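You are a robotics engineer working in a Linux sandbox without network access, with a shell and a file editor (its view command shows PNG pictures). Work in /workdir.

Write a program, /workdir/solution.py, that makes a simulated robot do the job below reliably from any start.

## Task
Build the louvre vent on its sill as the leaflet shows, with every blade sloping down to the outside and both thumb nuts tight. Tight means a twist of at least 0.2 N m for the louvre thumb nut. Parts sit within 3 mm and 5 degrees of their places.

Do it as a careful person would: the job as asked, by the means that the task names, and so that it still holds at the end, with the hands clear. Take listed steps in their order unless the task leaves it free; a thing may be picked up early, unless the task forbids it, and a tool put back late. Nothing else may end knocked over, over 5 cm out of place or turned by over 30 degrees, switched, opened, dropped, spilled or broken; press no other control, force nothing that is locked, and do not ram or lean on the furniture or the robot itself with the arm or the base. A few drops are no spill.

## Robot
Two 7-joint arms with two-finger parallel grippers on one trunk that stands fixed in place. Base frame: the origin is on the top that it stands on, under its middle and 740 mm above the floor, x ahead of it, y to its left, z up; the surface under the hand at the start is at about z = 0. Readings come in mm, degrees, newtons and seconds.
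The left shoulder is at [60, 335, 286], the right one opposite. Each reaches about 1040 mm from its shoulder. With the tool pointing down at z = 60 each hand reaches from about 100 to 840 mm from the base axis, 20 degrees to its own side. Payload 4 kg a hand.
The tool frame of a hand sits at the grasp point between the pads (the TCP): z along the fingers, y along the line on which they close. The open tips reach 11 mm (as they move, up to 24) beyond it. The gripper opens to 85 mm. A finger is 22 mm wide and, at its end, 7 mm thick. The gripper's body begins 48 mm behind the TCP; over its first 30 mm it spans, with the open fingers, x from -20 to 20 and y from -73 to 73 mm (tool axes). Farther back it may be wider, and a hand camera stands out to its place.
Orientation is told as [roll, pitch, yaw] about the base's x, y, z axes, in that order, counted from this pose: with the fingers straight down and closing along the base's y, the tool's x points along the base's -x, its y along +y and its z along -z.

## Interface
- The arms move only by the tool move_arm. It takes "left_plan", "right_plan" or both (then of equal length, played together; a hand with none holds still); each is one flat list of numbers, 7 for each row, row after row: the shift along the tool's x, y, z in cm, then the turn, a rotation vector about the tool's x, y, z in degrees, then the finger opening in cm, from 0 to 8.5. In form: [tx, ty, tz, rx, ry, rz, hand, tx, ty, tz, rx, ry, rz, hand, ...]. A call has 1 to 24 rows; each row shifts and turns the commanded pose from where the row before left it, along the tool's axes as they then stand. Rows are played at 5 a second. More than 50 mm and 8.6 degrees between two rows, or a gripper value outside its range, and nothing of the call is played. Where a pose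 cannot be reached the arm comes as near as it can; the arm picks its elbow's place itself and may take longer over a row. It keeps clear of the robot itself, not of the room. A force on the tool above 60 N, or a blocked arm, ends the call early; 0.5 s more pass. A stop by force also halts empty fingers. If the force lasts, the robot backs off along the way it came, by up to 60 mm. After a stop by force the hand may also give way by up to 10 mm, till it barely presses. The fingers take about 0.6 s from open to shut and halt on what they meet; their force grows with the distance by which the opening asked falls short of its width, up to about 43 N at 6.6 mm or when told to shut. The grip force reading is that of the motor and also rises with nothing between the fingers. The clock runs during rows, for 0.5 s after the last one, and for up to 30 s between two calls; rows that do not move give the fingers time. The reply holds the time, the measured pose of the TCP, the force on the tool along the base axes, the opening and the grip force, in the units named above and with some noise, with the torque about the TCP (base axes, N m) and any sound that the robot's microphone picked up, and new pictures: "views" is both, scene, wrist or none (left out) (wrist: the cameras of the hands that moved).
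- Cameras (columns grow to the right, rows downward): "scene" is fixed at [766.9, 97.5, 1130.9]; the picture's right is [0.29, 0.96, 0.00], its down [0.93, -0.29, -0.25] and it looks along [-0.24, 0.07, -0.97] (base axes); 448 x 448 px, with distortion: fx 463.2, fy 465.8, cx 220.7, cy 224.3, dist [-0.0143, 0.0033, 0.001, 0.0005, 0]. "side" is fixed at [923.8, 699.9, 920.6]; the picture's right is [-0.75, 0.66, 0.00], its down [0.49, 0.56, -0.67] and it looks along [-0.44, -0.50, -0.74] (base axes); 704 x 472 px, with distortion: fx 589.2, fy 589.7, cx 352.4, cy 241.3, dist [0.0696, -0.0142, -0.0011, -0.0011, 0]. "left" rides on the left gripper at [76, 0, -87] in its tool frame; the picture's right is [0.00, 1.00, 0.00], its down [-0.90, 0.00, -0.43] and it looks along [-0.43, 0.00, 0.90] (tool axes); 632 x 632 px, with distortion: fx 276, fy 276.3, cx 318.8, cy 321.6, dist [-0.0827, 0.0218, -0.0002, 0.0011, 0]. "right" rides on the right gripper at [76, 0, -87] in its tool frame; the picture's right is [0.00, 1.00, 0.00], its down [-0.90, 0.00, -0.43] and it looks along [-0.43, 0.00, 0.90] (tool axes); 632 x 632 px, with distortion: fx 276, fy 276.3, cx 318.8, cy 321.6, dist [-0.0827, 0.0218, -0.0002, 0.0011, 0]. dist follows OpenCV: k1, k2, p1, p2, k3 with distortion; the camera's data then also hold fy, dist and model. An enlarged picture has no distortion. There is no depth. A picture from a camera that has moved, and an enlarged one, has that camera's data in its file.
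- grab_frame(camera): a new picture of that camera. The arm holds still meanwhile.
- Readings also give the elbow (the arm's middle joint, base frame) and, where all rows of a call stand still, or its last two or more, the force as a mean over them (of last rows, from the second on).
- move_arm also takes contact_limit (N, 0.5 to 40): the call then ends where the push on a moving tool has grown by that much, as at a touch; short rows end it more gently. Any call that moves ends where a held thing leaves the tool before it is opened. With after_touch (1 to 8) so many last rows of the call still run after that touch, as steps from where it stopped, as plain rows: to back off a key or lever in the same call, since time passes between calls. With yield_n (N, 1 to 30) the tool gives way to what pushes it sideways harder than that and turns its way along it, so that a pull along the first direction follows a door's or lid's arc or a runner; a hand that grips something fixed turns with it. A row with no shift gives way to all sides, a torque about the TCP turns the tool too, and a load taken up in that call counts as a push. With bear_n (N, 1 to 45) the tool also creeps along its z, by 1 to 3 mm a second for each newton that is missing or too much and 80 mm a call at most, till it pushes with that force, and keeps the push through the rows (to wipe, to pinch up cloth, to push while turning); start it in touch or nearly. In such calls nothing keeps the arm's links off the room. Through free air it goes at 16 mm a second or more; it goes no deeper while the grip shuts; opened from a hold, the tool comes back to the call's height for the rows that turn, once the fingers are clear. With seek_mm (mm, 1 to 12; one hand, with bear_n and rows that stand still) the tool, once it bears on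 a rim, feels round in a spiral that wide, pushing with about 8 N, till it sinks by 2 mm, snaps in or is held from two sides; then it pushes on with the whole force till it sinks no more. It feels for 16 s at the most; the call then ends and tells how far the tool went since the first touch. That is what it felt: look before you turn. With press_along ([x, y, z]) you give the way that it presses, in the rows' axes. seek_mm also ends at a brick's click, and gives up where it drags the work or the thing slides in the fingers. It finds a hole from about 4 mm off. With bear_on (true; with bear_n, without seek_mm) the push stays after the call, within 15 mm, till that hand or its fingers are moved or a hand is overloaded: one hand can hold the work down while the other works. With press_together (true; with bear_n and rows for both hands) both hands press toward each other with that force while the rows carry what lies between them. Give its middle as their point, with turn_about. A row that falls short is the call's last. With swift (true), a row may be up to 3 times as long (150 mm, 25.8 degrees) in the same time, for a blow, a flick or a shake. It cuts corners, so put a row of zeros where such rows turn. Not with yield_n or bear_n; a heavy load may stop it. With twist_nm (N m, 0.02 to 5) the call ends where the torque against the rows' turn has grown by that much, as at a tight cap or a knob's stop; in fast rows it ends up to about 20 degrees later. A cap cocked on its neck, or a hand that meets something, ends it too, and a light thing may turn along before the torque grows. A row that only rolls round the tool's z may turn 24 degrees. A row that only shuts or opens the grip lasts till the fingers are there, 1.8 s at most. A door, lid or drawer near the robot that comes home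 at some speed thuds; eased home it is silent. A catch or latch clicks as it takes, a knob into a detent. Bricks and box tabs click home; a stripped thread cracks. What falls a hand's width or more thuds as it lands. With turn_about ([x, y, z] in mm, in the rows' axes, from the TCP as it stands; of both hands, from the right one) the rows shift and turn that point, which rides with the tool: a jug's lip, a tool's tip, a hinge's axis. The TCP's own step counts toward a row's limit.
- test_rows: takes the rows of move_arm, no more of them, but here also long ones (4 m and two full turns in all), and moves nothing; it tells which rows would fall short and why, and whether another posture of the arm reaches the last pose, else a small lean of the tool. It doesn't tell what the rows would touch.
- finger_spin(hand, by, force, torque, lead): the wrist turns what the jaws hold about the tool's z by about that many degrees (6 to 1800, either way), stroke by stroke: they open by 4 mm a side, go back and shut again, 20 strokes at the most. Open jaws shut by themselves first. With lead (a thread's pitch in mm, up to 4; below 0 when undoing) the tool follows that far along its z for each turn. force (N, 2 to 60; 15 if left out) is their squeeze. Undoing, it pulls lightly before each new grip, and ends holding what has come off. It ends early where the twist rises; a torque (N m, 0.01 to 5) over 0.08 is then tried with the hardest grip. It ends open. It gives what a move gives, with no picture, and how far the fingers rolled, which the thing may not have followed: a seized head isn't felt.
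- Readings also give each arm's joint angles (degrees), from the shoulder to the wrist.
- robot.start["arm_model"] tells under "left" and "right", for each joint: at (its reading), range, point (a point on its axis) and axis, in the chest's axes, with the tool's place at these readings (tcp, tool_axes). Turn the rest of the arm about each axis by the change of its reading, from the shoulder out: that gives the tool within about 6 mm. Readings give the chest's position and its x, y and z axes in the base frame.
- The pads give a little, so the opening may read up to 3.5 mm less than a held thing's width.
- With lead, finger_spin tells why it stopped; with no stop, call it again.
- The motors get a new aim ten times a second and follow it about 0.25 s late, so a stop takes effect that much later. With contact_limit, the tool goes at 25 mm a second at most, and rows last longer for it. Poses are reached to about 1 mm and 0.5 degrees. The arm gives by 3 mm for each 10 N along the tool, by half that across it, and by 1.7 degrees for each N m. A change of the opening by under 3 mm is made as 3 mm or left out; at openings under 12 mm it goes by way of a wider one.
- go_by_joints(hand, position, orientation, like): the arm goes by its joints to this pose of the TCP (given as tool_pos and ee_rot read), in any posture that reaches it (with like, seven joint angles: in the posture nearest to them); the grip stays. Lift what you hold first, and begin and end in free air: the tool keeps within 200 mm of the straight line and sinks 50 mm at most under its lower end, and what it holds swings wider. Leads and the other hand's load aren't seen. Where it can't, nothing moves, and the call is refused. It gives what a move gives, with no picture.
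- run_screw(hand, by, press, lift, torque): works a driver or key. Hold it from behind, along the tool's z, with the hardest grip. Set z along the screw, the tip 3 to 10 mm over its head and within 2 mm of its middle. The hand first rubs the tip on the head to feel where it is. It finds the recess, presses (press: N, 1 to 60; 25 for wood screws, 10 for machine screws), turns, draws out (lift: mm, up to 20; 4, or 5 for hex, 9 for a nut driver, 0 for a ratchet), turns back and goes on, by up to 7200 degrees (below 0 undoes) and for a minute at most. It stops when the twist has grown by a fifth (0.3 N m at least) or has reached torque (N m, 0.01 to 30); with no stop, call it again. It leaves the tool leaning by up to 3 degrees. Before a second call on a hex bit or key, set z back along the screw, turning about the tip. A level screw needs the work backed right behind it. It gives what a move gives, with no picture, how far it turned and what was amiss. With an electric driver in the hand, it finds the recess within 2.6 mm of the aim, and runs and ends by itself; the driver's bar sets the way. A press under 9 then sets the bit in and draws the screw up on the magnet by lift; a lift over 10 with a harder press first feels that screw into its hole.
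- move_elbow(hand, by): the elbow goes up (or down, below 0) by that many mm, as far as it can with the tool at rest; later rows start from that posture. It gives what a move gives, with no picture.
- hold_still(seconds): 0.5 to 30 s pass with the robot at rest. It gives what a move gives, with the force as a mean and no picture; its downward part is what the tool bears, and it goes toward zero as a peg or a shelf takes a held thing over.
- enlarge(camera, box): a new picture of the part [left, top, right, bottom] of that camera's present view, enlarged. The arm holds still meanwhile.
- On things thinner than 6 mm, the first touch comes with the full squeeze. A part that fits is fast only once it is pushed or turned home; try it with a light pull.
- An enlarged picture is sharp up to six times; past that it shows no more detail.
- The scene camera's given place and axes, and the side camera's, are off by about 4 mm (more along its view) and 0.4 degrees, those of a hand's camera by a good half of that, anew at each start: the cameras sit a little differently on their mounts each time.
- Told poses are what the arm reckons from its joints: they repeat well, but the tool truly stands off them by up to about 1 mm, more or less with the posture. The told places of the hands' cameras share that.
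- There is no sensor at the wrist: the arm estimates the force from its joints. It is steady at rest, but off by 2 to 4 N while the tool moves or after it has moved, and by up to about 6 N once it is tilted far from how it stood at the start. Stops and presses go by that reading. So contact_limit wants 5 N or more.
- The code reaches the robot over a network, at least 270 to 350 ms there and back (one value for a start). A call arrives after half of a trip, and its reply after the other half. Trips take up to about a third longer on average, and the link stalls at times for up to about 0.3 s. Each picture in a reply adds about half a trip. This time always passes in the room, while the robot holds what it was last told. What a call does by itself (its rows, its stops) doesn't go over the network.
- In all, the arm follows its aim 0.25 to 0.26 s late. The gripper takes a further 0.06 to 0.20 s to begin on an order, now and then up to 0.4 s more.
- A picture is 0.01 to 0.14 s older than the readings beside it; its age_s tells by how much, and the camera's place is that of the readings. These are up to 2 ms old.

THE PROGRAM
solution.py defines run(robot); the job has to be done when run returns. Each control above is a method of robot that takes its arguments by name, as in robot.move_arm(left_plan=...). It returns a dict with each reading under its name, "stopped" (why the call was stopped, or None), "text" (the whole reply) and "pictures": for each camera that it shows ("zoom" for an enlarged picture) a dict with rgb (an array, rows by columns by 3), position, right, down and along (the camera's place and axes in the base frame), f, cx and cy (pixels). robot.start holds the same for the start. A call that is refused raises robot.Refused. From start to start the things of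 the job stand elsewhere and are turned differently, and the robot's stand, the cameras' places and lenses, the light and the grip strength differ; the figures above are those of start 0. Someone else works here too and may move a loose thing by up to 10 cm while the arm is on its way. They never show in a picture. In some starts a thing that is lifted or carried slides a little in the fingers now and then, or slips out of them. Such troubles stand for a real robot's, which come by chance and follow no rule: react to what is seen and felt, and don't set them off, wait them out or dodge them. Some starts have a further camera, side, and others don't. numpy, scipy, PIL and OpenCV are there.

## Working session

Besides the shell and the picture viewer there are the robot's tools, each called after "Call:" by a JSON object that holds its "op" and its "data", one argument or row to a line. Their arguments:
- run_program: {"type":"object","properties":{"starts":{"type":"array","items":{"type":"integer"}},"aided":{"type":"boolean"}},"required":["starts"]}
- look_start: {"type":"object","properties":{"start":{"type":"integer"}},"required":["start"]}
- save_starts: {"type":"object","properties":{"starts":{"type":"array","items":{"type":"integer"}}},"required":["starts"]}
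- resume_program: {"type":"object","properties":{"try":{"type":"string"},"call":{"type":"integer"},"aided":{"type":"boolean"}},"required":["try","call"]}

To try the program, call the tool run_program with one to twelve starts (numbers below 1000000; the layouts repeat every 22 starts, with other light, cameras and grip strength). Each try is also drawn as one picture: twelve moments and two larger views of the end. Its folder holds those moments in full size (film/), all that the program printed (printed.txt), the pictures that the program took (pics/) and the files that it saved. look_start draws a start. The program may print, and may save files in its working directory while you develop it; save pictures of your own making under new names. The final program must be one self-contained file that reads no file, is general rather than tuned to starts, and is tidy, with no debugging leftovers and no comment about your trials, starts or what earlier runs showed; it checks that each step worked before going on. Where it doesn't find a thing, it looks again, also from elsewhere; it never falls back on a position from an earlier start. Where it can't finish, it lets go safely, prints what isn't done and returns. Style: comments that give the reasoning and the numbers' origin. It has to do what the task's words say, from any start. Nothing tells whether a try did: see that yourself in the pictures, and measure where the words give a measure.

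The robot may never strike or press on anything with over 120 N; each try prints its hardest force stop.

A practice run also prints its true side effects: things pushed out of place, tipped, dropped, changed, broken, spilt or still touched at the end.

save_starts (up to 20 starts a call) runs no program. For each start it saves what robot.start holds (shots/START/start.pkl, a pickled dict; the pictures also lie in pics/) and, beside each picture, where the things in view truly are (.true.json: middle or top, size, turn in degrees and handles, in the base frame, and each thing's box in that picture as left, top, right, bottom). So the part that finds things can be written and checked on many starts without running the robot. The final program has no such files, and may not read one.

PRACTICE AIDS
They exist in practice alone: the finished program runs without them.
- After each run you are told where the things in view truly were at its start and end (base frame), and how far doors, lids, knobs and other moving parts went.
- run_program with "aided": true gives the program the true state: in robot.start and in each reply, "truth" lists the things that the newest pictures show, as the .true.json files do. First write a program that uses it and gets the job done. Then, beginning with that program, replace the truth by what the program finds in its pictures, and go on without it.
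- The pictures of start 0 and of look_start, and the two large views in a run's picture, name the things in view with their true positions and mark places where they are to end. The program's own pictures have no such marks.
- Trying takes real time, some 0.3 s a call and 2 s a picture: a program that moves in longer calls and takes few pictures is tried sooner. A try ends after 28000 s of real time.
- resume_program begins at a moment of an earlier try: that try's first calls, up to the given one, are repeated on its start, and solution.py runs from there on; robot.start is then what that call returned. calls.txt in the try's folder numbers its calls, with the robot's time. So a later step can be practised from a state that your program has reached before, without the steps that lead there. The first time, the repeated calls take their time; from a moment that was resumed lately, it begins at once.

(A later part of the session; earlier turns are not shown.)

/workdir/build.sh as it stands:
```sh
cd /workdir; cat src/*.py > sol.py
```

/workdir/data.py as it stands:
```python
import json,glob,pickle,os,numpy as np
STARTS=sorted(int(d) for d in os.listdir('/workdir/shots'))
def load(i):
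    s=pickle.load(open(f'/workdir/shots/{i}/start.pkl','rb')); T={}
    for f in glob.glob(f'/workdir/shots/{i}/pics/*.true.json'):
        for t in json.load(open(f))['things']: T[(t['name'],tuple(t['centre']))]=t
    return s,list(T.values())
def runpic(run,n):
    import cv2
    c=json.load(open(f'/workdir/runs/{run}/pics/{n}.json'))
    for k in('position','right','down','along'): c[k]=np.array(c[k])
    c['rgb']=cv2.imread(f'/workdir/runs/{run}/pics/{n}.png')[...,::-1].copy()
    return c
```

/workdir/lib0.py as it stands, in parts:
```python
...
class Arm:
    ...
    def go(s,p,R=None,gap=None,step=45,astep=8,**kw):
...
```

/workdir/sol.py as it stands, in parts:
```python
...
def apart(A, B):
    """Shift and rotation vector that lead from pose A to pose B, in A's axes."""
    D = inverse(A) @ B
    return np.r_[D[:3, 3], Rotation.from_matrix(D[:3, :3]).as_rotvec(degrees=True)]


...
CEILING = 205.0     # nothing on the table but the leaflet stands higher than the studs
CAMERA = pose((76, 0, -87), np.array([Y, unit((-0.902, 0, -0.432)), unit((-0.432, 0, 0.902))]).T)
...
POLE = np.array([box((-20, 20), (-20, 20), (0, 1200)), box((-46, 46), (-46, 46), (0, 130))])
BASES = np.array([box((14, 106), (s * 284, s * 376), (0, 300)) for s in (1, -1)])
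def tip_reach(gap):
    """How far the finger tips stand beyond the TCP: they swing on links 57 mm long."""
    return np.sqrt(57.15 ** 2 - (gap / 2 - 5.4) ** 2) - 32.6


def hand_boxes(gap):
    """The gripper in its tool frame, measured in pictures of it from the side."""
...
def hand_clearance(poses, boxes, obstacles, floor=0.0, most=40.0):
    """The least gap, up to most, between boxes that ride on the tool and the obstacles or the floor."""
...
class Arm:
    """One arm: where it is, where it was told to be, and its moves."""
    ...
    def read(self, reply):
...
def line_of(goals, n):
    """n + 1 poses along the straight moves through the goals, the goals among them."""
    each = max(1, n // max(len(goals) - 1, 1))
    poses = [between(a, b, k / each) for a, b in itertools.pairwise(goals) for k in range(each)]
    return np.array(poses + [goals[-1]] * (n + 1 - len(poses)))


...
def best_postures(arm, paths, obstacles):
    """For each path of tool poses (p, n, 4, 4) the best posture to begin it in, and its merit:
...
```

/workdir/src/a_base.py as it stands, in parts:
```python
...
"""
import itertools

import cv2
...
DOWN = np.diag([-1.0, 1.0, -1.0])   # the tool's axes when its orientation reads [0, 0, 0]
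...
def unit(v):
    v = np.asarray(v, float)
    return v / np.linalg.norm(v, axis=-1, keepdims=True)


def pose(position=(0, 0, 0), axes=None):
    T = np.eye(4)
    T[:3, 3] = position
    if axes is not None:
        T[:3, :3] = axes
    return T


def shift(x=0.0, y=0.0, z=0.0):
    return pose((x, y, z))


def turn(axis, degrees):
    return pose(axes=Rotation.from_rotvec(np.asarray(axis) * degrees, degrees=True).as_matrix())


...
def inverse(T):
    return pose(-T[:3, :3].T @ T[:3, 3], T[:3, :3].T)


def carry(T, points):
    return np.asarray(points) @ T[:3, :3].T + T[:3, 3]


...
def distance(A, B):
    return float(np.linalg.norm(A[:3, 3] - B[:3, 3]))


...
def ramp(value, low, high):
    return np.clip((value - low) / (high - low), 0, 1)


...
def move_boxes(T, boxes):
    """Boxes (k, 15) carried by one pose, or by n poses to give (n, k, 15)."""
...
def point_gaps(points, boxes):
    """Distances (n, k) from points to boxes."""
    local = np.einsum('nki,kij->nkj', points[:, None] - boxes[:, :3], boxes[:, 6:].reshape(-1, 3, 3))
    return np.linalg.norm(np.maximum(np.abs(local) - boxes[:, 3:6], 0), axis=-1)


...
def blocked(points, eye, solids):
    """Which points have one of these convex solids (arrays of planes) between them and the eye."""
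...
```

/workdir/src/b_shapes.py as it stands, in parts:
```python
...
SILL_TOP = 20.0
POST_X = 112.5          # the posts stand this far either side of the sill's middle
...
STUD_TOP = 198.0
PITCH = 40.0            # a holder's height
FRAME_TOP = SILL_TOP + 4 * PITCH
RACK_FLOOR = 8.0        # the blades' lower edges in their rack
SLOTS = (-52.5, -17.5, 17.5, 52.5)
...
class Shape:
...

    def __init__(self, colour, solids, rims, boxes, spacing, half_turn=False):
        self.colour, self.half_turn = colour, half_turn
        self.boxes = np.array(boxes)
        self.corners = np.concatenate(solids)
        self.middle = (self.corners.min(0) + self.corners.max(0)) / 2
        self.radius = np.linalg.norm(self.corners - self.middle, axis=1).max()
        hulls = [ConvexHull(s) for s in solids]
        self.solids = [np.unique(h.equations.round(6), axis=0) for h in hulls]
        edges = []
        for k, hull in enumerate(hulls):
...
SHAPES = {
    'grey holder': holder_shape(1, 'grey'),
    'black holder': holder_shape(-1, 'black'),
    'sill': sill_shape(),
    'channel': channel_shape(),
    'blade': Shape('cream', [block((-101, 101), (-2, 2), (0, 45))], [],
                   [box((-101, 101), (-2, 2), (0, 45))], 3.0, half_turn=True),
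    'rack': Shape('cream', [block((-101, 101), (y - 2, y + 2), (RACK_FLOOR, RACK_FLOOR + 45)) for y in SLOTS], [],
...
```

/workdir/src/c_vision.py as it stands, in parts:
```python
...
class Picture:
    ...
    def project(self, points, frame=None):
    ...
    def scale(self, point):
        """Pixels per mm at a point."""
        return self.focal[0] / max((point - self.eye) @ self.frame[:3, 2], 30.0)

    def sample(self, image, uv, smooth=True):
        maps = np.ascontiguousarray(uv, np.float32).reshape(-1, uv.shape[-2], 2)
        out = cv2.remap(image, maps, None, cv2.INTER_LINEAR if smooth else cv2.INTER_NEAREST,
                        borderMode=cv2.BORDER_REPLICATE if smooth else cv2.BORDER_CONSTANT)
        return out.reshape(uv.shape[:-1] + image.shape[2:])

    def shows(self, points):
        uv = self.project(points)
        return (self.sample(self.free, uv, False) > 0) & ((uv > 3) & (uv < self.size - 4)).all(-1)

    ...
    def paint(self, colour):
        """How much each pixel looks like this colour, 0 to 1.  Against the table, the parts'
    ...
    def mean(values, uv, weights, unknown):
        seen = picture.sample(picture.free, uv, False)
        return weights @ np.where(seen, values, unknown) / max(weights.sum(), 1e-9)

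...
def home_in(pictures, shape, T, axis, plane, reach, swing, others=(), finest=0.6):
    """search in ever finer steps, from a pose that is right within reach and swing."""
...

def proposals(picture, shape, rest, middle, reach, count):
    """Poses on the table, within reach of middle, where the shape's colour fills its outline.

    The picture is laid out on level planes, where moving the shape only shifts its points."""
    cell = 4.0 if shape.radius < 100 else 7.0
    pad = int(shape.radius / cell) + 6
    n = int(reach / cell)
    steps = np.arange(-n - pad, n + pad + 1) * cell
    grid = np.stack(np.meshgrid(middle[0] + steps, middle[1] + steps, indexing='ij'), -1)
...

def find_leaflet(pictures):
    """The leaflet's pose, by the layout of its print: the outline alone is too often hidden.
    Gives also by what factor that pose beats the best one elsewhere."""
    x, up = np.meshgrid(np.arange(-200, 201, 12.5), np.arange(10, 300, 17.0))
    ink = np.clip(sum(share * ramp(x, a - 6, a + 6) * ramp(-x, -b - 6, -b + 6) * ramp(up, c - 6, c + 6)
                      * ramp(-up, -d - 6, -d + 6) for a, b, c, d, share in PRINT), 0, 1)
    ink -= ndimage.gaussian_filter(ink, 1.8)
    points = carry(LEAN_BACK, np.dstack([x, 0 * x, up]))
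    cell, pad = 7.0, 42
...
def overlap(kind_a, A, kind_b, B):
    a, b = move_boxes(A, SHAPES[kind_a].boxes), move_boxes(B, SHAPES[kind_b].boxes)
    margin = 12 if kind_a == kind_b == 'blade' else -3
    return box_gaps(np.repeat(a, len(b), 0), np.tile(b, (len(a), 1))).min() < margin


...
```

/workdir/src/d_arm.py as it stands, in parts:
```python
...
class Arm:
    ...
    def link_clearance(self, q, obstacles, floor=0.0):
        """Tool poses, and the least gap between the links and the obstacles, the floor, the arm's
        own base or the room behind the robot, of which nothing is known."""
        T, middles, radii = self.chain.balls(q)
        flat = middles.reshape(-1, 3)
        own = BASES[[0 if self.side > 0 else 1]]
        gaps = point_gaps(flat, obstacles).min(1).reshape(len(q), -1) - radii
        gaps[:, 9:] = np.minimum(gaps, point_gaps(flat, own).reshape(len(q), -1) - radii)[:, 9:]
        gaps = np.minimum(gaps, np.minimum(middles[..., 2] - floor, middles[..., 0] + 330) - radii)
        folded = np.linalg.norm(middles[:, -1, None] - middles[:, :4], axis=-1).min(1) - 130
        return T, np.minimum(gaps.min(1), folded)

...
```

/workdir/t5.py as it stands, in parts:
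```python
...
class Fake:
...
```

View /workdir/v/a.png

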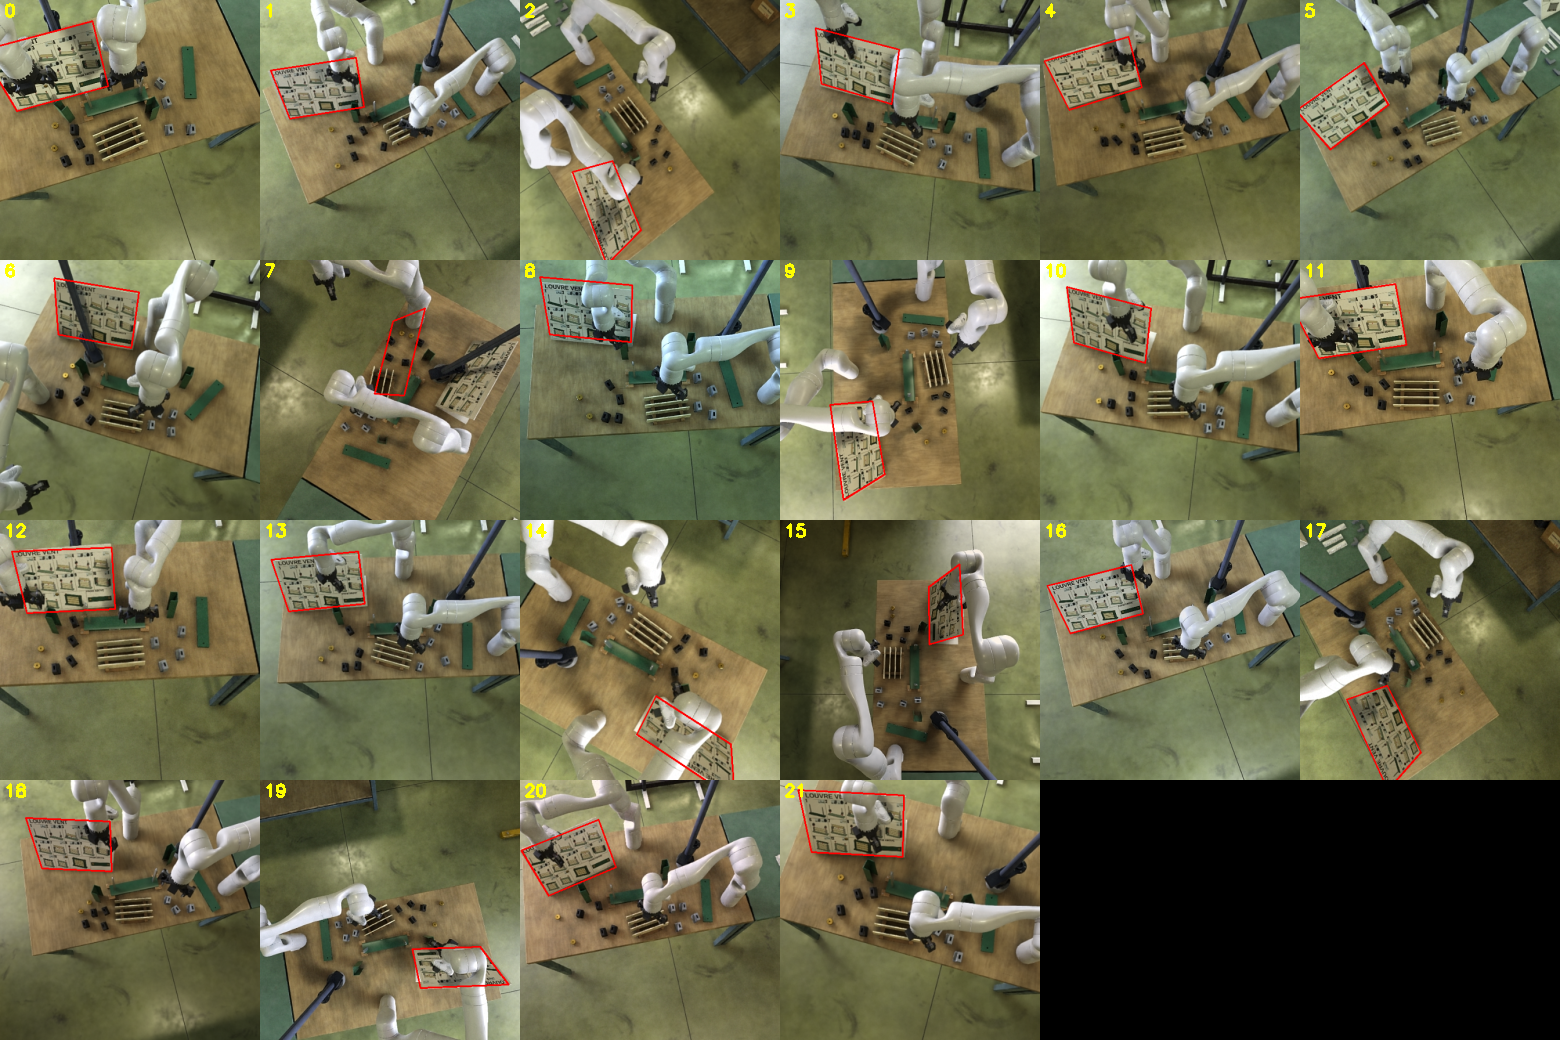

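```bash
cd /workdir && python3 - <<'EOF'
s=open('/workdir/src/c_vision.py').read()
a=s.index('def proposals('); b=s.index('def find_leaflet(')
s=s[:a]+'''def proposals(pictures, shape, rest, middle, reach, count):
    """Poses on the table, within reach of middle, where the shape's colour fills its outline.

    The pictures are laid out on level planes, where moving the shape only shifts its points."""
    cell = 4.0 if shape.radius < 100 else 7.0
    pad = int(shape.radius / cell) + 6
    n = int(reach / cell)
    steps = np.arange(-n - pad, n + pad + 1) * cell
    grid = np.stack(np.meshgrid(middle[0] + steps, middle[1] + steps, indexing='ij'), -1)
    rest = pose(-carry(rest, shape.middle) * [1, 1, 0]) @ rest
    inside, corners = carry(rest, shape.inside), carry(rest, shape.corners)
    (x0, y0, _), (x1, y1, top) = corners.min(0) - 9, corners.max(0) + [9, 9, 0]
    around = [(x, y, top) for s in np.linspace(0, 1, 5) for x, y in (
        (x0 + s * (x1 - x0), y0), (x0 + s * (x1 - x0), y1), (x0, y0 + s * (y1 - y0)), (x1, y0 + s * (y1 - y0)))]
    points = np.r_[inside, around]
    weights = np.r_[np.full(len(inside), 1 / len(inside)), np.full(len(around), -0.7 / len(around))]
    rise = max(8.0, top / 8)
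    levels = np.round(points[:, 2] / rise).astype(int)
    planes = {}
    for level in set(levels):
        at = np.dstack([grid, np.full(grid.shape[:2], level * rise)])
        total, views = 0.02, 0.1
        for picture in pictures:
            uv = picture.project(at)
            # Steep views count most: in them things hide least of each other.
            seen = picture.sample(picture.free, uv, False) * unit(picture.eye - at)[..., 2] ** 4
            total, views = total + seen * picture.sample(picture.paint(shape.colour), uv), views + seen
        planes[level] = cv2.blur((total / views).astype(np.float32), (2, 2))
    yaws = np.arange(0, 360, 30 if shape.radius < 40 else 15 if shape.radius < 100 else 6)
    scores = np.zeros((len(yaws), 2 * n + 1, 2 * n + 1), np.float32)
    for score, yaw in zip(scores, yaws):
        cells = np.round(carry(turn(Z, yaw), points)[:, :2] / cell).astype(int).clip(-pad, pad) + pad
        for (i, j), level, weight in zip(cells, levels, weights):
            score += np.float32(weight) * planes[level][i:i + 2 * n + 1, j:j + 2 * n + 1]
    best = scores.max(0)
    peaks = np.argwhere((best >= ndimage.maximum_filter(best, 7)) & (best > 0.12))
    peaks = sorted(peaks, key=lambda p: -best[tuple(p)])[:count]
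    return [shift(*grid[i + pad, j + pad]) @ turn(Z, yaws[scores[:, i, j].argmax()]) @ rest for i, j in peaks]


def in_sight(picture, shape, T, others=()):
    """The share of the shape that the picture would show."""
    body = carry(T, shape.inside)
    return np.mean(picture.shows(body) & ~blocked(body, picture.eye, others))


def best_views(pictures, shape, T, others=(), most=3):
    """The pictures that show most of the shape, largest and from above."""
    middle = carry(T, shape.middle)
    worth = [in_sight(p, shape, T, others) ** 2 * np.sqrt(min(p.scale(middle), 2)) * unit(p.eye - middle)[2]
             for p in pictures]
    return [pictures[k] for k in np.argsort(worth)[::-1][:most] if worth[k] > max(0.5 * max(worth), 0.1)]


def in_the_way(things, shape, T, pictures):
    """The solids of those things that may hide some of the shape in these pictures."""
    middle, solids = carry(T, shape.middle), []
    rays = np.concatenate([np.linspace(middle, middle + 400 * unit(p.eye - middle), 30) for p in pictures])
    for thing in things:
        if point_gaps(rays, thing.boxes()).min() < shape.radius + 15:
            solids += thing.solids()
    return solids


def detect(pictures, kind, middle, reach, count, rest=np.eye(4), things=()):
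    """Up to count (score, pose) of a kind of thing that rests on the table, the best first.
    things: what is known to be there; it hides what is behind it and takes up its room."""
    shape = SHAPES[kind]
    small = shape.radius < 100
    found = []
    for T in proposals(pictures, shape, rest, middle, reach, 2 * count + 6):
        centre = carry(T, shape.middle)
        if any(point_gaps(centre[None], thing.boxes()).min() < 1 for thing in things if thing.kind != 'rack'):
            continue
        views = best_views(pictures, shape, T, in_the_way(things, shape, T, pictures))
        if views:
            others = in_the_way(things, shape, T, views)
            swing = 0 if kind == 'nut' and T[2, 2] ** 2 > 0.9 else 180 if small else 9
            for flip in (0, 180) if kind == 'sill' else (0,):
                found.append(home_in(views, shape, T @ turn(Z, flip), Z, (X, Y), 12 if small else 30, swing, others, 1.0))
    kept = []
    for score, T in sorted(found, key=lambda f: -f[0]):
        taken = [(kind, other) for _, other in kept] + [(t.kind, t.pose) for t in things if t.kind != 'rack']
        if not any(overlap(kind, T, *other) for other in taken):
            kept.append((score, T))
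    return kept[:count]


'''+s[b:]
s=s.replace("""    margin = 12 if kind_a == kind_b == 'blade' else -3
""","""    margin = 8 if kind_a == kind_b == 'blade' else -5
""")
open('/workdir/src/c_vision.py','w').write(s)

s=open('/workdir/src/b_shapes.py').read()
s=s.replace("def __init__(self, colour, solids, rims, boxes, spacing, half_turn=False):\n        self.colour, self.half_turn = colour, half_turn","def __init__(self, colour, solids, rims, boxes, spacing):\n        self.colour = colour").replace(", half_turn=True","")
s=s.rstrip()+'''


class Thing:
    """Something on the table.  Its pose is where it was last seen or put."""

    def __init__(self, kind, where):
        self.kind, self.shape, self.pose = kind, SHAPES[kind], where

    def middle(self):
        return carry(self.pose, self.shape.middle)

    def boxes(self):
        return move_boxes(self.pose, self.shape.boxes)

    def solids(self):
        # The rack is known by the blades in it, but these are things of their own.
        return [] if self.kind == 'rack' else [planes @ inverse(self.pose) for planes in self.shape.solids]


'''
open('/workdir/src/b_shapes.py','w').write(s)
EOF
cat > src/e_plan.py <<'EOF'
# ------------------------------------------------------------------------------ grasps and ways

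HIGH = CEILING + 28     # hands and what they hold travel with their lowest point up here
STEEPEST = 62.0         # the most that the tool may lean from straight down

Grasp = collections.namedtuple('Grasp', 'tool width opening merit')     # tool: in the part's frame
Way = collections.namedtuple('Way', 'poses merit')                      # the part's poses; the last is its place
Plan = collections.namedtuple('Plan', 'merit arm part grasp way pick place')    # pick, place: postures


def pinches(point, closing, width, room, straight, leans, beyond, merit=1.0):
    """Grasps round a point, both ways round, leant about the closing line from the straight
    approach, with the tips that far beyond the point and room to spare on either side."""
    grasps = []
    for lean, side in itertools.product(leans, (1, -1)):
        z = turn(closing, lean)[:3, :3] @ straight
        tool = pose(point + (beyond - tip_reach(width)) * z, np.array([np.cross(side * closing, z), side * closing, z]).T)
        grasps.append(Grasp(tool, width, min(width + 2 * room, 85), merit))
    return grasps


def grasps_of(kind):
    """All ways to hold a part.  Those of low merit serve for a part that has fallen over."""
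    around = range(0, 360, 10)
    if kind.endswith('holder'):
        return pinches(20 * Z, Y, 40, 8, -Z, around, 8)
    if kind == 'blade':
        return [g for x in (0, -25, 25, -50, 50) for lean in (0, -15, 15, -30, 30)
                for g in pinches(x * X + 35 * Z, Y, 4, 8, -Z, [lean], 10, 1 - abs(x) / 150 - abs(lean) / 150)]
    if kind == 'channel':
        return pinches(np.array([-3, 0, 145]), Y, 45, 8, -Z, range(-30, 31, 15), 15)
    if kind == 'head':
        # Held 20 mm off its middle, one of its holes is in the hand camera's view.
        return [g for x in (-20, 20) for g in pinches(x * X + 6 * Z, Y, 52, 8, -Z, [0], 3.5) if g.tool[0, 0] * x > 0]
    return [g for yaw in range(0, 180, 30) for g in pinches(11 * Z, turn(Z, yaw)[:3, 1], 26.4, 8, -Z, [0], 7)]


def blade_seat(level, lean=45.0):
    """A blade with its lower edge in the holders' notch (at y -14, z 4), leaning to the inside."""
    return shift(0, -14, SILL_TOP + level * PITCH + 4) @ turn(X, lean) @ shift(z=2) @ turn(X, -2 * lean)


def ways_to(kind, side, level):
    """The ways by which a part may come to its place, in the sill's frame."""
    if kind.endswith('holder'):
        return [Way([shift(side * POST_X, 0, STUD_TOP + 4), shift(side * POST_X, 0, SILL_TOP + level * PITCH)], 1.0)]
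    if kind == 'blade':
        # Where the hand has no room to lean all the way, the blade tips onto its ledges as it is let go.
        return [Way([shift(z=40) @ blade_seat(level, lean) @ turn(Z, yaw), blade_seat(level, lean) @ turn(Z, yaw)], merit)
                for lean, merit in ((45, 1.0), (35, 0.75), (25, 0.5)) for yaw in (0, 180)]
    if kind == 'channel':
        seat = shift(side * (POST_X - 4), 0, SILL_TOP) @ turn(Z, 90 + 90 * side)
        return [Way([seat @ shift(-35, 0, 1.5), seat], 1.0)]
    if kind == 'head':
        return [Way([shift(z=STUD_TOP + 4) @ turn(Z, yaw), shift(z=HEAD_FOOT) @ turn(Z, yaw)], 1.0) for yaw in (0, 180)]
    return [Way([shift(side * POST_X, 0, z) @ turn(Z, yaw) for z in (STUD_TOP + 4, HEAD_FOOT + 12)], 1.0)
            for yaw in range(0, 360, 30)]


def lean_of(tool):
    return float(np.degrees(np.arccos(np.clip(-tool[2, 2], -1, 1))))


def held_boxes(shape, grasp):
    return move_boxes(inverse(grasp.tool), shape.boxes)


def lifted(tool, boxes):
    """The pose straight above, from which the hand and these boxes on it can travel."""
    lowest = hand_clearance(tool[None], boxes, (), most=np.inf)[0]
    return shift(z=max(HIGH - lowest, 10)) @ tool


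def way_in(shape, grasp, poses):
    """The tool's poses as it brings a part through these poses from the height of travel."""
    tools = [T @ grasp.tool for T in poses]
    return [lifted(tools[0], np.r_[hand_boxes(grasp.width), held_boxes(shape, grasp)])] + tools


def way_out(grasp, tool):
    """The open hand's poses as it leaves a part: a finger under the part is drawn out first."""
    clear = tool @ shift(z=-30) if abs(tool[2, 1]) > 0.2 else shift(z=30) @ tool
    return [tool, clear, lifted(clear, hand_boxes(grasp.opening))]


def room_for(grasp, tools, obstacles):
    """How freely the hand passes through these poses: 1 with room to spare, 0 where it would touch.
    The pads often have to come close to something; that must not hide how close the rest comes."""
    poses = np.concatenate([line_of([a, b], int(distance(a, b) / 14) + 1) for a, b in itertools.pairwise(tools)])
    boxes = hand_boxes(grasp.opening)
    pads = np.r_[boxes[[4, 7]], hand_boxes(grasp.width)[[4, 7]]]
    if hand_clearance(poses, pads, ()).min() < 0.9:
        return 0.0
    close = hand_clearance(poses, pads, obstacles, -np.inf, 10).min()
    wide = hand_clearance(poses, np.delete(boxes, [4, 7], 0), obstacles, 0, 22).min()
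    return float(np.sqrt(ramp(close, 1, 10)) * np.sqrt(ramp(wide, 3, 22)))


def best_plan(arms, parts, ways, obstacles):
    """The best choice of a part, an arm, a grasp and one of the ways, or None.
    obstacles(part) gives the boxes of all but that part."""
    best = None
    for part in parts:
        boxes = obstacles(part)
        options = []
        for grasp in grasps_of(part.kind):
            lean = lean_of(part.pose @ grasp.tool)
            fitting = [way for way in ways if max(lean, lean_of(way.poses[-1] @ grasp.tool)) < STEEPEST]
            pick = way_in(part.shape, grasp, [part.pose])
            first = fitting and grasp.merit * (1 - (lean / 100) ** 2) * room_for(grasp, pick, boxes)
            for way in fitting if first else ():
                place = way_in(part.shape, grasp, way.poses)
                place += way_out(grasp, place[-1])[1:]
                options.append((first * way.merit * room_for(grasp, place, boxes), grasp, way, pick, place))
        options = sorted((o for o in options if o[0] > 0), key=lambda o: -o[0])
        for k, arm in itertools.product(range(0, len(options), 16), arms):
            batch = options[k:k + 16]
            if best and best.merit >= batch[0][0]:
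                break
            picks, at_pick = best_postures(arm, np.array([line_of(o[3], 8) for o in batch]), boxes)
            places, at_place = best_postures(arm, np.array([line_of(o[4], 16) for o in batch]), boxes)
            merits = [o[0] for o in batch] * np.sqrt(at_pick.clip(0) * at_place.clip(0))
            i = merits.argmax()
            if merits[i] > (best.merit if best else 0):
                best = Plan(merits[i], arm, part, batch[i][1], batch[i][2], picks[i], places[i])
    return best


def viewpoints(target, far):
    """Tool poses whose camera has the target that far off, in the part of its picture that is free
    of the fingers."""
    poses = []
    for (lean, bearing), roll in itertools.product([(0, 0)] + [(28, b) for b in range(0, 360, 60)], range(0, 360, 45)):
        axes = turn(Z, bearing) @ turn(Y, lean) @ turn(Z, roll - bearing) @ pose(axes=DOWN)
        poses.append(pose(target) @ axes @ shift(z=-far) @ turn(Y, 8) @ pose(-CAMERA[:3, 3]))
    return np.array(poses)


EOF
python3 - <<'EOF'
s=open('/workdir/src/a_base.py').read()
s=s.replace("import itertools\n","import collections\nimport itertools\n")
open('/workdir/src/a_base.py','w').write(s)
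s=open('/workdir/src/b_shapes.py').read()
s=s.replace("RACK_FLOOR = 8.0 ","HEAD_FOOT = FRAME_TOP - 6   # the head's skirt reaches down over the channels\nRACK_FLOOR = 8.0 ")
open('/workdir/src/b_shapes.py','w').write(s)
EOF
sh build.sh; cat > t9.py <<'EOF'
# offline planner feasibility over the layouts
import sys,time
from data import *; from sol import *
from t5 import Fake
np.set_printoptions(precision=0,suppress=True,linewidth=170)
fixed=pickle.load(open('fixed.pkl','rb'))
fixed[6]['sill']=shift(228,88)@turn(Z,45); fixed[7]['leaflet']=fixed[6]['leaflet']
def world(i):
    s,Tr=load(i); S=fixed[i]['sill']; parts=[]
    for t in Tr:
        c=t['centre']; T=shift(c[0],c[1])@turn(Z,t['yaw']); n=t['name']
        if 'holder' in n:
            side=np.sign(carry(inverse(S),c)[0]); parts.append(Thing('grey holder' if side>0 else 'black holder',T@shift(5.5*side)))
        elif 'blade' in n: parts.append(Thing('blade',T@shift(z=8)))
        elif 'channel' in n: parts.append(Thing('channel',T))
        elif 'head' in n: parts.append(Thing('head',T))
        elif 'nut' in n: parts.append(Thing('nut',T))
    bl=[p for p in parts if p.kind=='blade']
    R=pose(np.mean([b.pose[:3,3] for b in bl],0)*[1,1,0],bl[0].pose[:3,:3])
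    return s,S,parts,[Thing('sill',S),Thing('leaflet',fixed[i]['leaflet']),Thing('rack',R)]
if __name__=='__main__':
  for i in map(int,sys.argv[1:]):
    s,S,parts,fx=world(i); arms=[Arm(Fake(s),h) for h in('left','right')]; done=[]
    steps=[x for l in range(4) for x in(('grey holder',1,l),('black holder',-1,l),('blade',0,l))]+[('channel',1,0),('channel',-1,0),('head',0,0),('nut',1,0),('nut',-1,0)]
    out=[]; t0=time.time()
    for kind,side,l in steps:
        cand=[p for p in parts if p.kind==kind and (p not in done or kind=='nut')]
        if not cand: out.append('none'); continue
        ways=[Way([S@T for T in w.poses],w.merit) for w in ways_to(kind,side,l)]
        def obst(part): return np.concatenate([POLE,BASES]+[t.boxes() for t in parts+fx if t is not part])
        pl=best_plan(arms,cand,ways,obst)
        if pl is None: out.append(kind[:5]+':XXXX'); p=cand[0]
        else: out.append(f'{kind[:5]}:{pl.arm.name[0]}{pl.merit:.2f}/{lean_of(pl.way.poses[-1]@pl.grasp.tool):.0f}'); p=pl.part
        if kind!='nut': p.pose=ways[0].poses[-1]; done.append(p)
    print(i,' '.join(out),round(time.time()-t0),flush=True)
EOF
OMP_NUM_THREADS=1 python3 t9.py 0 1 6 7
```

```text
0 grey :XXXX black:XXXX blade:XXXX grey :XXXX black:XXXX blade:XXXX grey :XXXX black:XXXX blade:XXXX grey :XXXX black:XXXX blade:XXXX chann:XXXX chann:XXXX head:XXXX nut:XXXX nut:XXXX 29
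1 grey :XXXX black:XXXX blade:XXXX grey :XXXX black:XXXX blade:XXXX grey :XXXX black:XXXX blade:XXXX grey :XXXX black:XXXX blade:XXXX chann:XXXX chann:XXXX head:XXXX nut:XXXX nut:XXXX 30
6 grey :XXXX black:XXXX blade:XXXX grey :XXXX black:XXXX blade:XXXX grey :XXXX black:XXXX blade:XXXX grey :XXXX black:XXXX blade:XXXX chann:XXXX chann:XXXX head:XXXX nut:XXXX nut:XXXX 32
7 grey :XXXX black:XXXX blade:XXXX grey :XXXX black:XXXX blade:XXXX grey :XXXX black:XXXX blade:XXXX grey :XXXX black:XXXX blade:XXXX chann:XXXX chann:XXXX head:XXXX nut:XXXX nut:XXXX 28
```

```bash
cd /workdir && python3 - <<'EOF'
s=open('/workdir/src/d_arm.py').read()
s=s.replace("""        own = BASES[[0 if self.side > 0 else 1]]
        gaps = point_gaps(flat, obstacles).min(1).reshape(len(q), -1) - radii
""","""        own, other = BASES[::self.side, None]
        gaps = point_gaps(flat, np.r_[obstacles, other]).min(1).reshape(len(q), -1) - radii
""")
open('/workdir/src/d_arm.py','w').write(s)
s=open('/workdir/src/e_plan.py').read()
s=s.replace("""    boxes = hand_boxes(grasp.opening)
    pads""","""    boxes, obstacles = hand_boxes(grasp.opening), np.r_[obstacles, BASES]
    pads""")
open('/workdir/src/e_plan.py','w').write(s)
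EOF
sed -i 's/\[POLE,BASES\]/[POLE]/' t9.py; sh build.sh; OMP_NUM_THREADS=1 python3 t9.py 0 1 6 7
```

```text
0 grey :l0.36/40 black:XXXX blade:r0.31/25 grey :l0.35/40 black:l0.30/30 blade:r0.37/35 grey :l0.52/40 black:XXXX blade:r0.29/38 grey :l0.60/10 black:l0.85/0 blade:l0.35/38 chann:l0.30/0 chann:l0.22/0 head:l0.82/0 nut:l0.47/0 nut:r0.58/0 39
1 grey :r0.37/40 black:r0.36/40 blade:l0.56/35 grey :r0.18/30 black:l0.38/40 blade:l0.56/35 grey :r0.28/50 black:l0.46/40 blade:l0.56/35 grey :r0.85/0 black:r0.20/40 blade:l0.09/35 chann:r0.30/0 chann:r0.29/0 head:r0.89/0 nut:XXXX nut:XXXX 27
6 grey :l0.35/50 black:XXXX blade:r0.44/35 grey :l0.54/40 black:l0.26/40 blade:r0.51/35 grey :l0.27/40 black:XXXX blade:r0.51/35 grey :l0.85/0 black:l0.85/0 blade:r0.54/35 chann:l0.28/0 chann:l0.13/15 head:l0.89/0 nut:l0.54/0 nut:l0.54/0 31
7 grey :r0.03/40 black:r0.29/40 blade:r0.44/35 grey :r0.25/30 black:r0.25/30 blade:r0.51/35 grey :r0.56/40 black:r0.16/30 blade:r0.51/35 grey :l0.66/30 black:l0.60/0 blade:r0.46/35 chann:l0.30/0 chann:l0.13/15 head:l0.89/0 nut:XXXX nut:XXXX 22
```

```bash
cd /workdir && cat > t10.py <<'EOF'
import sys
from t9 import *
i=int(sys.argv[1]); kind=sys.argv[2]; side=int(sys.argv[3]); l=int(sys.argv[4])
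s,S,parts,fx=world(i); arms=[Arm(Fake(s),h) for h in('left','right')]
for t in parts+fx: print(t.kind,apart(S,t.pose)[[0,1,5]],end='; ')
print('pole',carry(inverse(S),np.zeros(3)))
ways=[Way([S@T for T in w.poses],w.merit) for w in ways_to(kind,side,l)]
def why(g,tools,things):
    poses=np.concatenate([line_of([a,b],int(distance(a,b)/14)+1) for a,b in itertools.pairwise(tools)])
    r=[(hand_clearance(poses,hand_boxes(g.opening),t.boxes(),-np.inf).min(),t.kind) for t in things]+[(hand_clearance(poses,hand_boxes(g.opening),np.r_[POLE,BASES],-np.inf).min(),'pole'),(hand_clearance(poses,hand_boxes(g.opening),()).min()+2,'table')]
    v,k=min(r); return f'{k[:7]:7}{v:4.0f}'
cand=[p for p in parts if p.kind==kind]
for g in grasps_of(kind):
    w=ways[0]
    if lean_of(w.poses[-1]@g.tool)>62: continue
    place=way_in(SHAPES[kind],g,w.poses); place+=way_out(g,place[-1])[1:]
    ob=np.concatenate([POLE]+[t.boxes() for t in parts+fx])
    print('z',g.tool[:3,2]*10,'x',g.tool[:3,0]*10,'place',why(g,place,parts+fx),np.array([best_postures(a,np.array([line_of(place,16)]),ob)[1][0] for a in arms])*100,'pick',*[why(g,way_in(p.shape,g,[p.pose]),[t for t in parts+fx if t is not p])+str(np.array([best_postures(a,np.array([line_of(way_in(p.shape,g,[p.pose]),8)]),ob)[1][0] for a in arms]).clip(0)*9) for p in cand])
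EOF
OMP_NUM_THREADS=1 python3 t10.py 0 'black holder' -1 0; python3 t10.py 1 nut 1 0 | head -4
```

```text
black holder [-179. -218.   -9.]; grey holder [ 188. -196.   -8.]; blade [ -21. -227.    6.]; black holder [-275. -197.    8.]; grey holder [ 278. -224.  -15.]; blade [ -25. -192.    6.]; black holder [-208.  -76.  -14.]; grey holder [220.  20.  35.]; blade [ -29. -158.    6.]; black holder [-203. -141.   11.]; grey holder [218. -75.   2.]; blade [ -33. -123.    6.]; head [364.  39.  73.]; channel [-214.   -8.   30.]; channel [ 131. -105. -171.]; nut [-305. -127.  -18.]; sill [0. 0. 0.]; leaflet [-218.   84.   -1.]; rack [ -27. -175.    6.]; pole [-165.  350.    0.]
z [  0.   0. -10.] x [-10.   0.   0.] place sill    -23 [-23. -31.] pick black h  15[7. 8.] nut      16[2. 9.] channel -23[0. 0.] black h   1[9. 9.]
z [  0.   0. -10.] x [10. -0.  0.] place sill    -23 [-13. -69.] pick black h  15[7. 8.] nut      16[2. 9.] channel -23[0. 0.] black h   1[9. 9.]
z [ -2.   0. -10.] x [-10.   0.   2.] place sill    -12 [ -3. -30.] pick table    15[9. 5.] table    15[7. 9.] channel -14[3. 3.] black h   0[9. 8.]
z [ -2.   0. -10.] x [10.  0. -2.] place sill    -12 [ -3. -48.] pick table    15[9. 5.] table    15[7. 9.] channel -14[3. 3.] black h   0[9. 8.]
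z [-3.  0. -9.] x [-9.  0.  3.] place sill     -0 [-12.  -0.] pick blade    12[9. 0.] table    13[9. 8.] channel  -5[9. 6.] black h  -1[9. 6.]
z [-3.  0. -9.] x [ 9.  0. -3.] place sill    -21 [-12. -12.] pick blade    12[9. 0.] table    13[9. 8.] channel  -5[9. 7.] black h  -1[9. 6.]
z [-5.  0. -9.] x [-9.  0.  5.] place sill     -3 [62. 35.] pick blade     3[9. 0.] table    12[9. 5.] black h  -0[9. 4.] black h  -2[9. 4.]
z [-5.  0. -9.] x [ 9.  0. -5.] place sill     -1 [62. 35.] pick blade     3[9. 0.] table    12[9. 5.] black h  -0[9. 4.] black h  -2[9. 4.]
z [-6.  0. -8.] x [-8.  0.  6.] place sill     -9 [ 46. -30.] pick blade    -5[9. 0.] table    11[9. 3.] black h  -2[9. 0.] black h  -2[9. 1.]
z [-6.  0. -8.] x [ 8.  0. -6.] place sill      9 [ 46. -30.] pick blade   -10[9. 0.] blade    -5[9. 3.] blade    -2[9. 0.] blade    -6[9. 1.]
z [-8.  0. -6.] x [-6.  0.  8.] place sill      8 [  -1. -102.] pick blade   -12[4. 0.] black h   4[8. 0.] black h  -5[6. 0.] blade   -10[4. 0.]
z [-8.  0. -6.] x [ 6.  0. -8.] place sill      8 [ -90. -102.] pick blade   -12[4. 0.] blade    -8[8. 0.] rack    -10[6. 0.] rack    -10[4. 0.]
z [-9.  0. -5.] x [-5.  0.  9.] place sill      8 [ -12. -212.] pick blade   -19[0. 0.] black h  -2[0. 0.] black h  -9[0. 0.] blade   -14[0. 0.]
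z [-9.  0. -5.] x [ 5.  0. -9.] place sill     -8 [  -2. -214.] pick blade   -26[0. 0.] blade   -26[0. 0.] blade   -26[0. 0.] blade   -26[0. 0.]
z [ 9.  0. -5.] x [-5.  0. -9.] place channel -35 [ -7. -22.] pick black h -11[0. 2.] table    -6[0. 9.] channel -13[0. 4.] table    -6[0. 6.]
z [ 9.  0. -5.] x [ 5. -0.  9.] place channel -35 [ -2. -22.] pick black h -11[0. 2.] nut       8[0. 9.] channel -13[0. 4.] black h  -1[0. 6.]
z [ 8.  0. -6.] x [-6.  0. -8.] place channel -26 [ -21. -118.] pick black h  -9[0. 8.] table    10[0. 9.] channel -17[0. 5.] black h   1[0. 9.]
z [ 8.  0. -6.] x [ 6. -0.  8.] place channel -31 [-21.  -1.] pick black h  -9[0. 8.] table    10[0. 9.] channel -17[0. 5.] black h   1[0. 9.]
z [ 6.  0. -8.] x [-8.  0. -6.] place channel -13 [ -1. -51.] pick black h  -3[0. 9.] table    11[0. 9.] channel -22[2. 7.] black h   1[0. 9.]
z [ 6.  0. -8.] x [ 8. -0.  6.] place channel -37 [ -1. -51.] pick black h  -3[0. 9.] table    11[0. 9.] channel -22[2. 7.] black h   1[0. 9.]
z [ 5.  0. -9.] x [-9.  0. -5.] place channel -18 [-70. -16.] pick black h   3[0. 9.] table    12[0. 9.] channel -29[5. 5.] black h   1[0. 9.]
z [ 5.  0. -9.] x [ 9. -0.  5.] place channel -32 [ -2. -28.] pick black h   3[0. 9.] table    12[0. 9.] channel -29[5. 5.] black h   1[0. 9.]
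z [ 3.  0. -9.] x [-9.  0. -3.] place channel -30 [-42. -14.] pick black h   8[1. 9.] table    13[0. 9.] channel -33[0. 0.] black h   1[1. 9.]
z [ 3.  0. -9.] x [ 9. -0.  3.] place channel -17 [-12. -42.] pick black h   8[2. 9.] table    13[0. 9.] channel -33[0. 0.] black h   1[1. 9.]
z [  2.   0. -10.] x [-10.   0.  -2.] place channel -33 [-48. -26.] pick black h  12[5. 9.] table    15[0. 9.] channel -33[0. 0.] black h   1[8. 9.]
z [  2.   0. -10.] x [10. -0.  2.] place sill    -12 [ -3. -48.] pick black h  12[5. 9.] table    15[0. 9.] channel -33[0. 0.] black h   1[8. 9.]
black holder [-155. -179.  -36.]; grey holder [ 195. -208.   30.]; blade [  -1. -191.   -0.]; black holder [-318. -159.   -2.]; grey holder [ 292. -191.    1.]; blade [  -1. -156.   -0.]; black holder [-214.  -53.    6.]; grey holder [221. -43.  13.]; blade [  -2. -121.   -0.]; black holder [-296.  -66.   -7.]; grey holder [ 257. -130.   11.]; blade [ -2. -86.  -0.]; head [ 359. -124.   94.]; channel [-210.   33.  -33.]; channel [195.  85. 150.]; nut [-410. -164.    7.]; sill [0. 0. 0.]; leaflet [-356.  144.  -17.]; rack [  -2. -139.   -0.]; pole [332. 147.  -0.]
z [  0.   0. -10.] x [-10.   0.   0.] place sill     12 [100. 100.] pick table     8[0. 0.]
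z [  0.   0. -10.] x [10. -0.  0.] place sill     12 [ 96. 100.] pick table     8[0. 0.]
z [  0.   0. -10.] x [-9. -5. -0.] place sill     12 [100. 100.] pick table     8[0. 0.]
```

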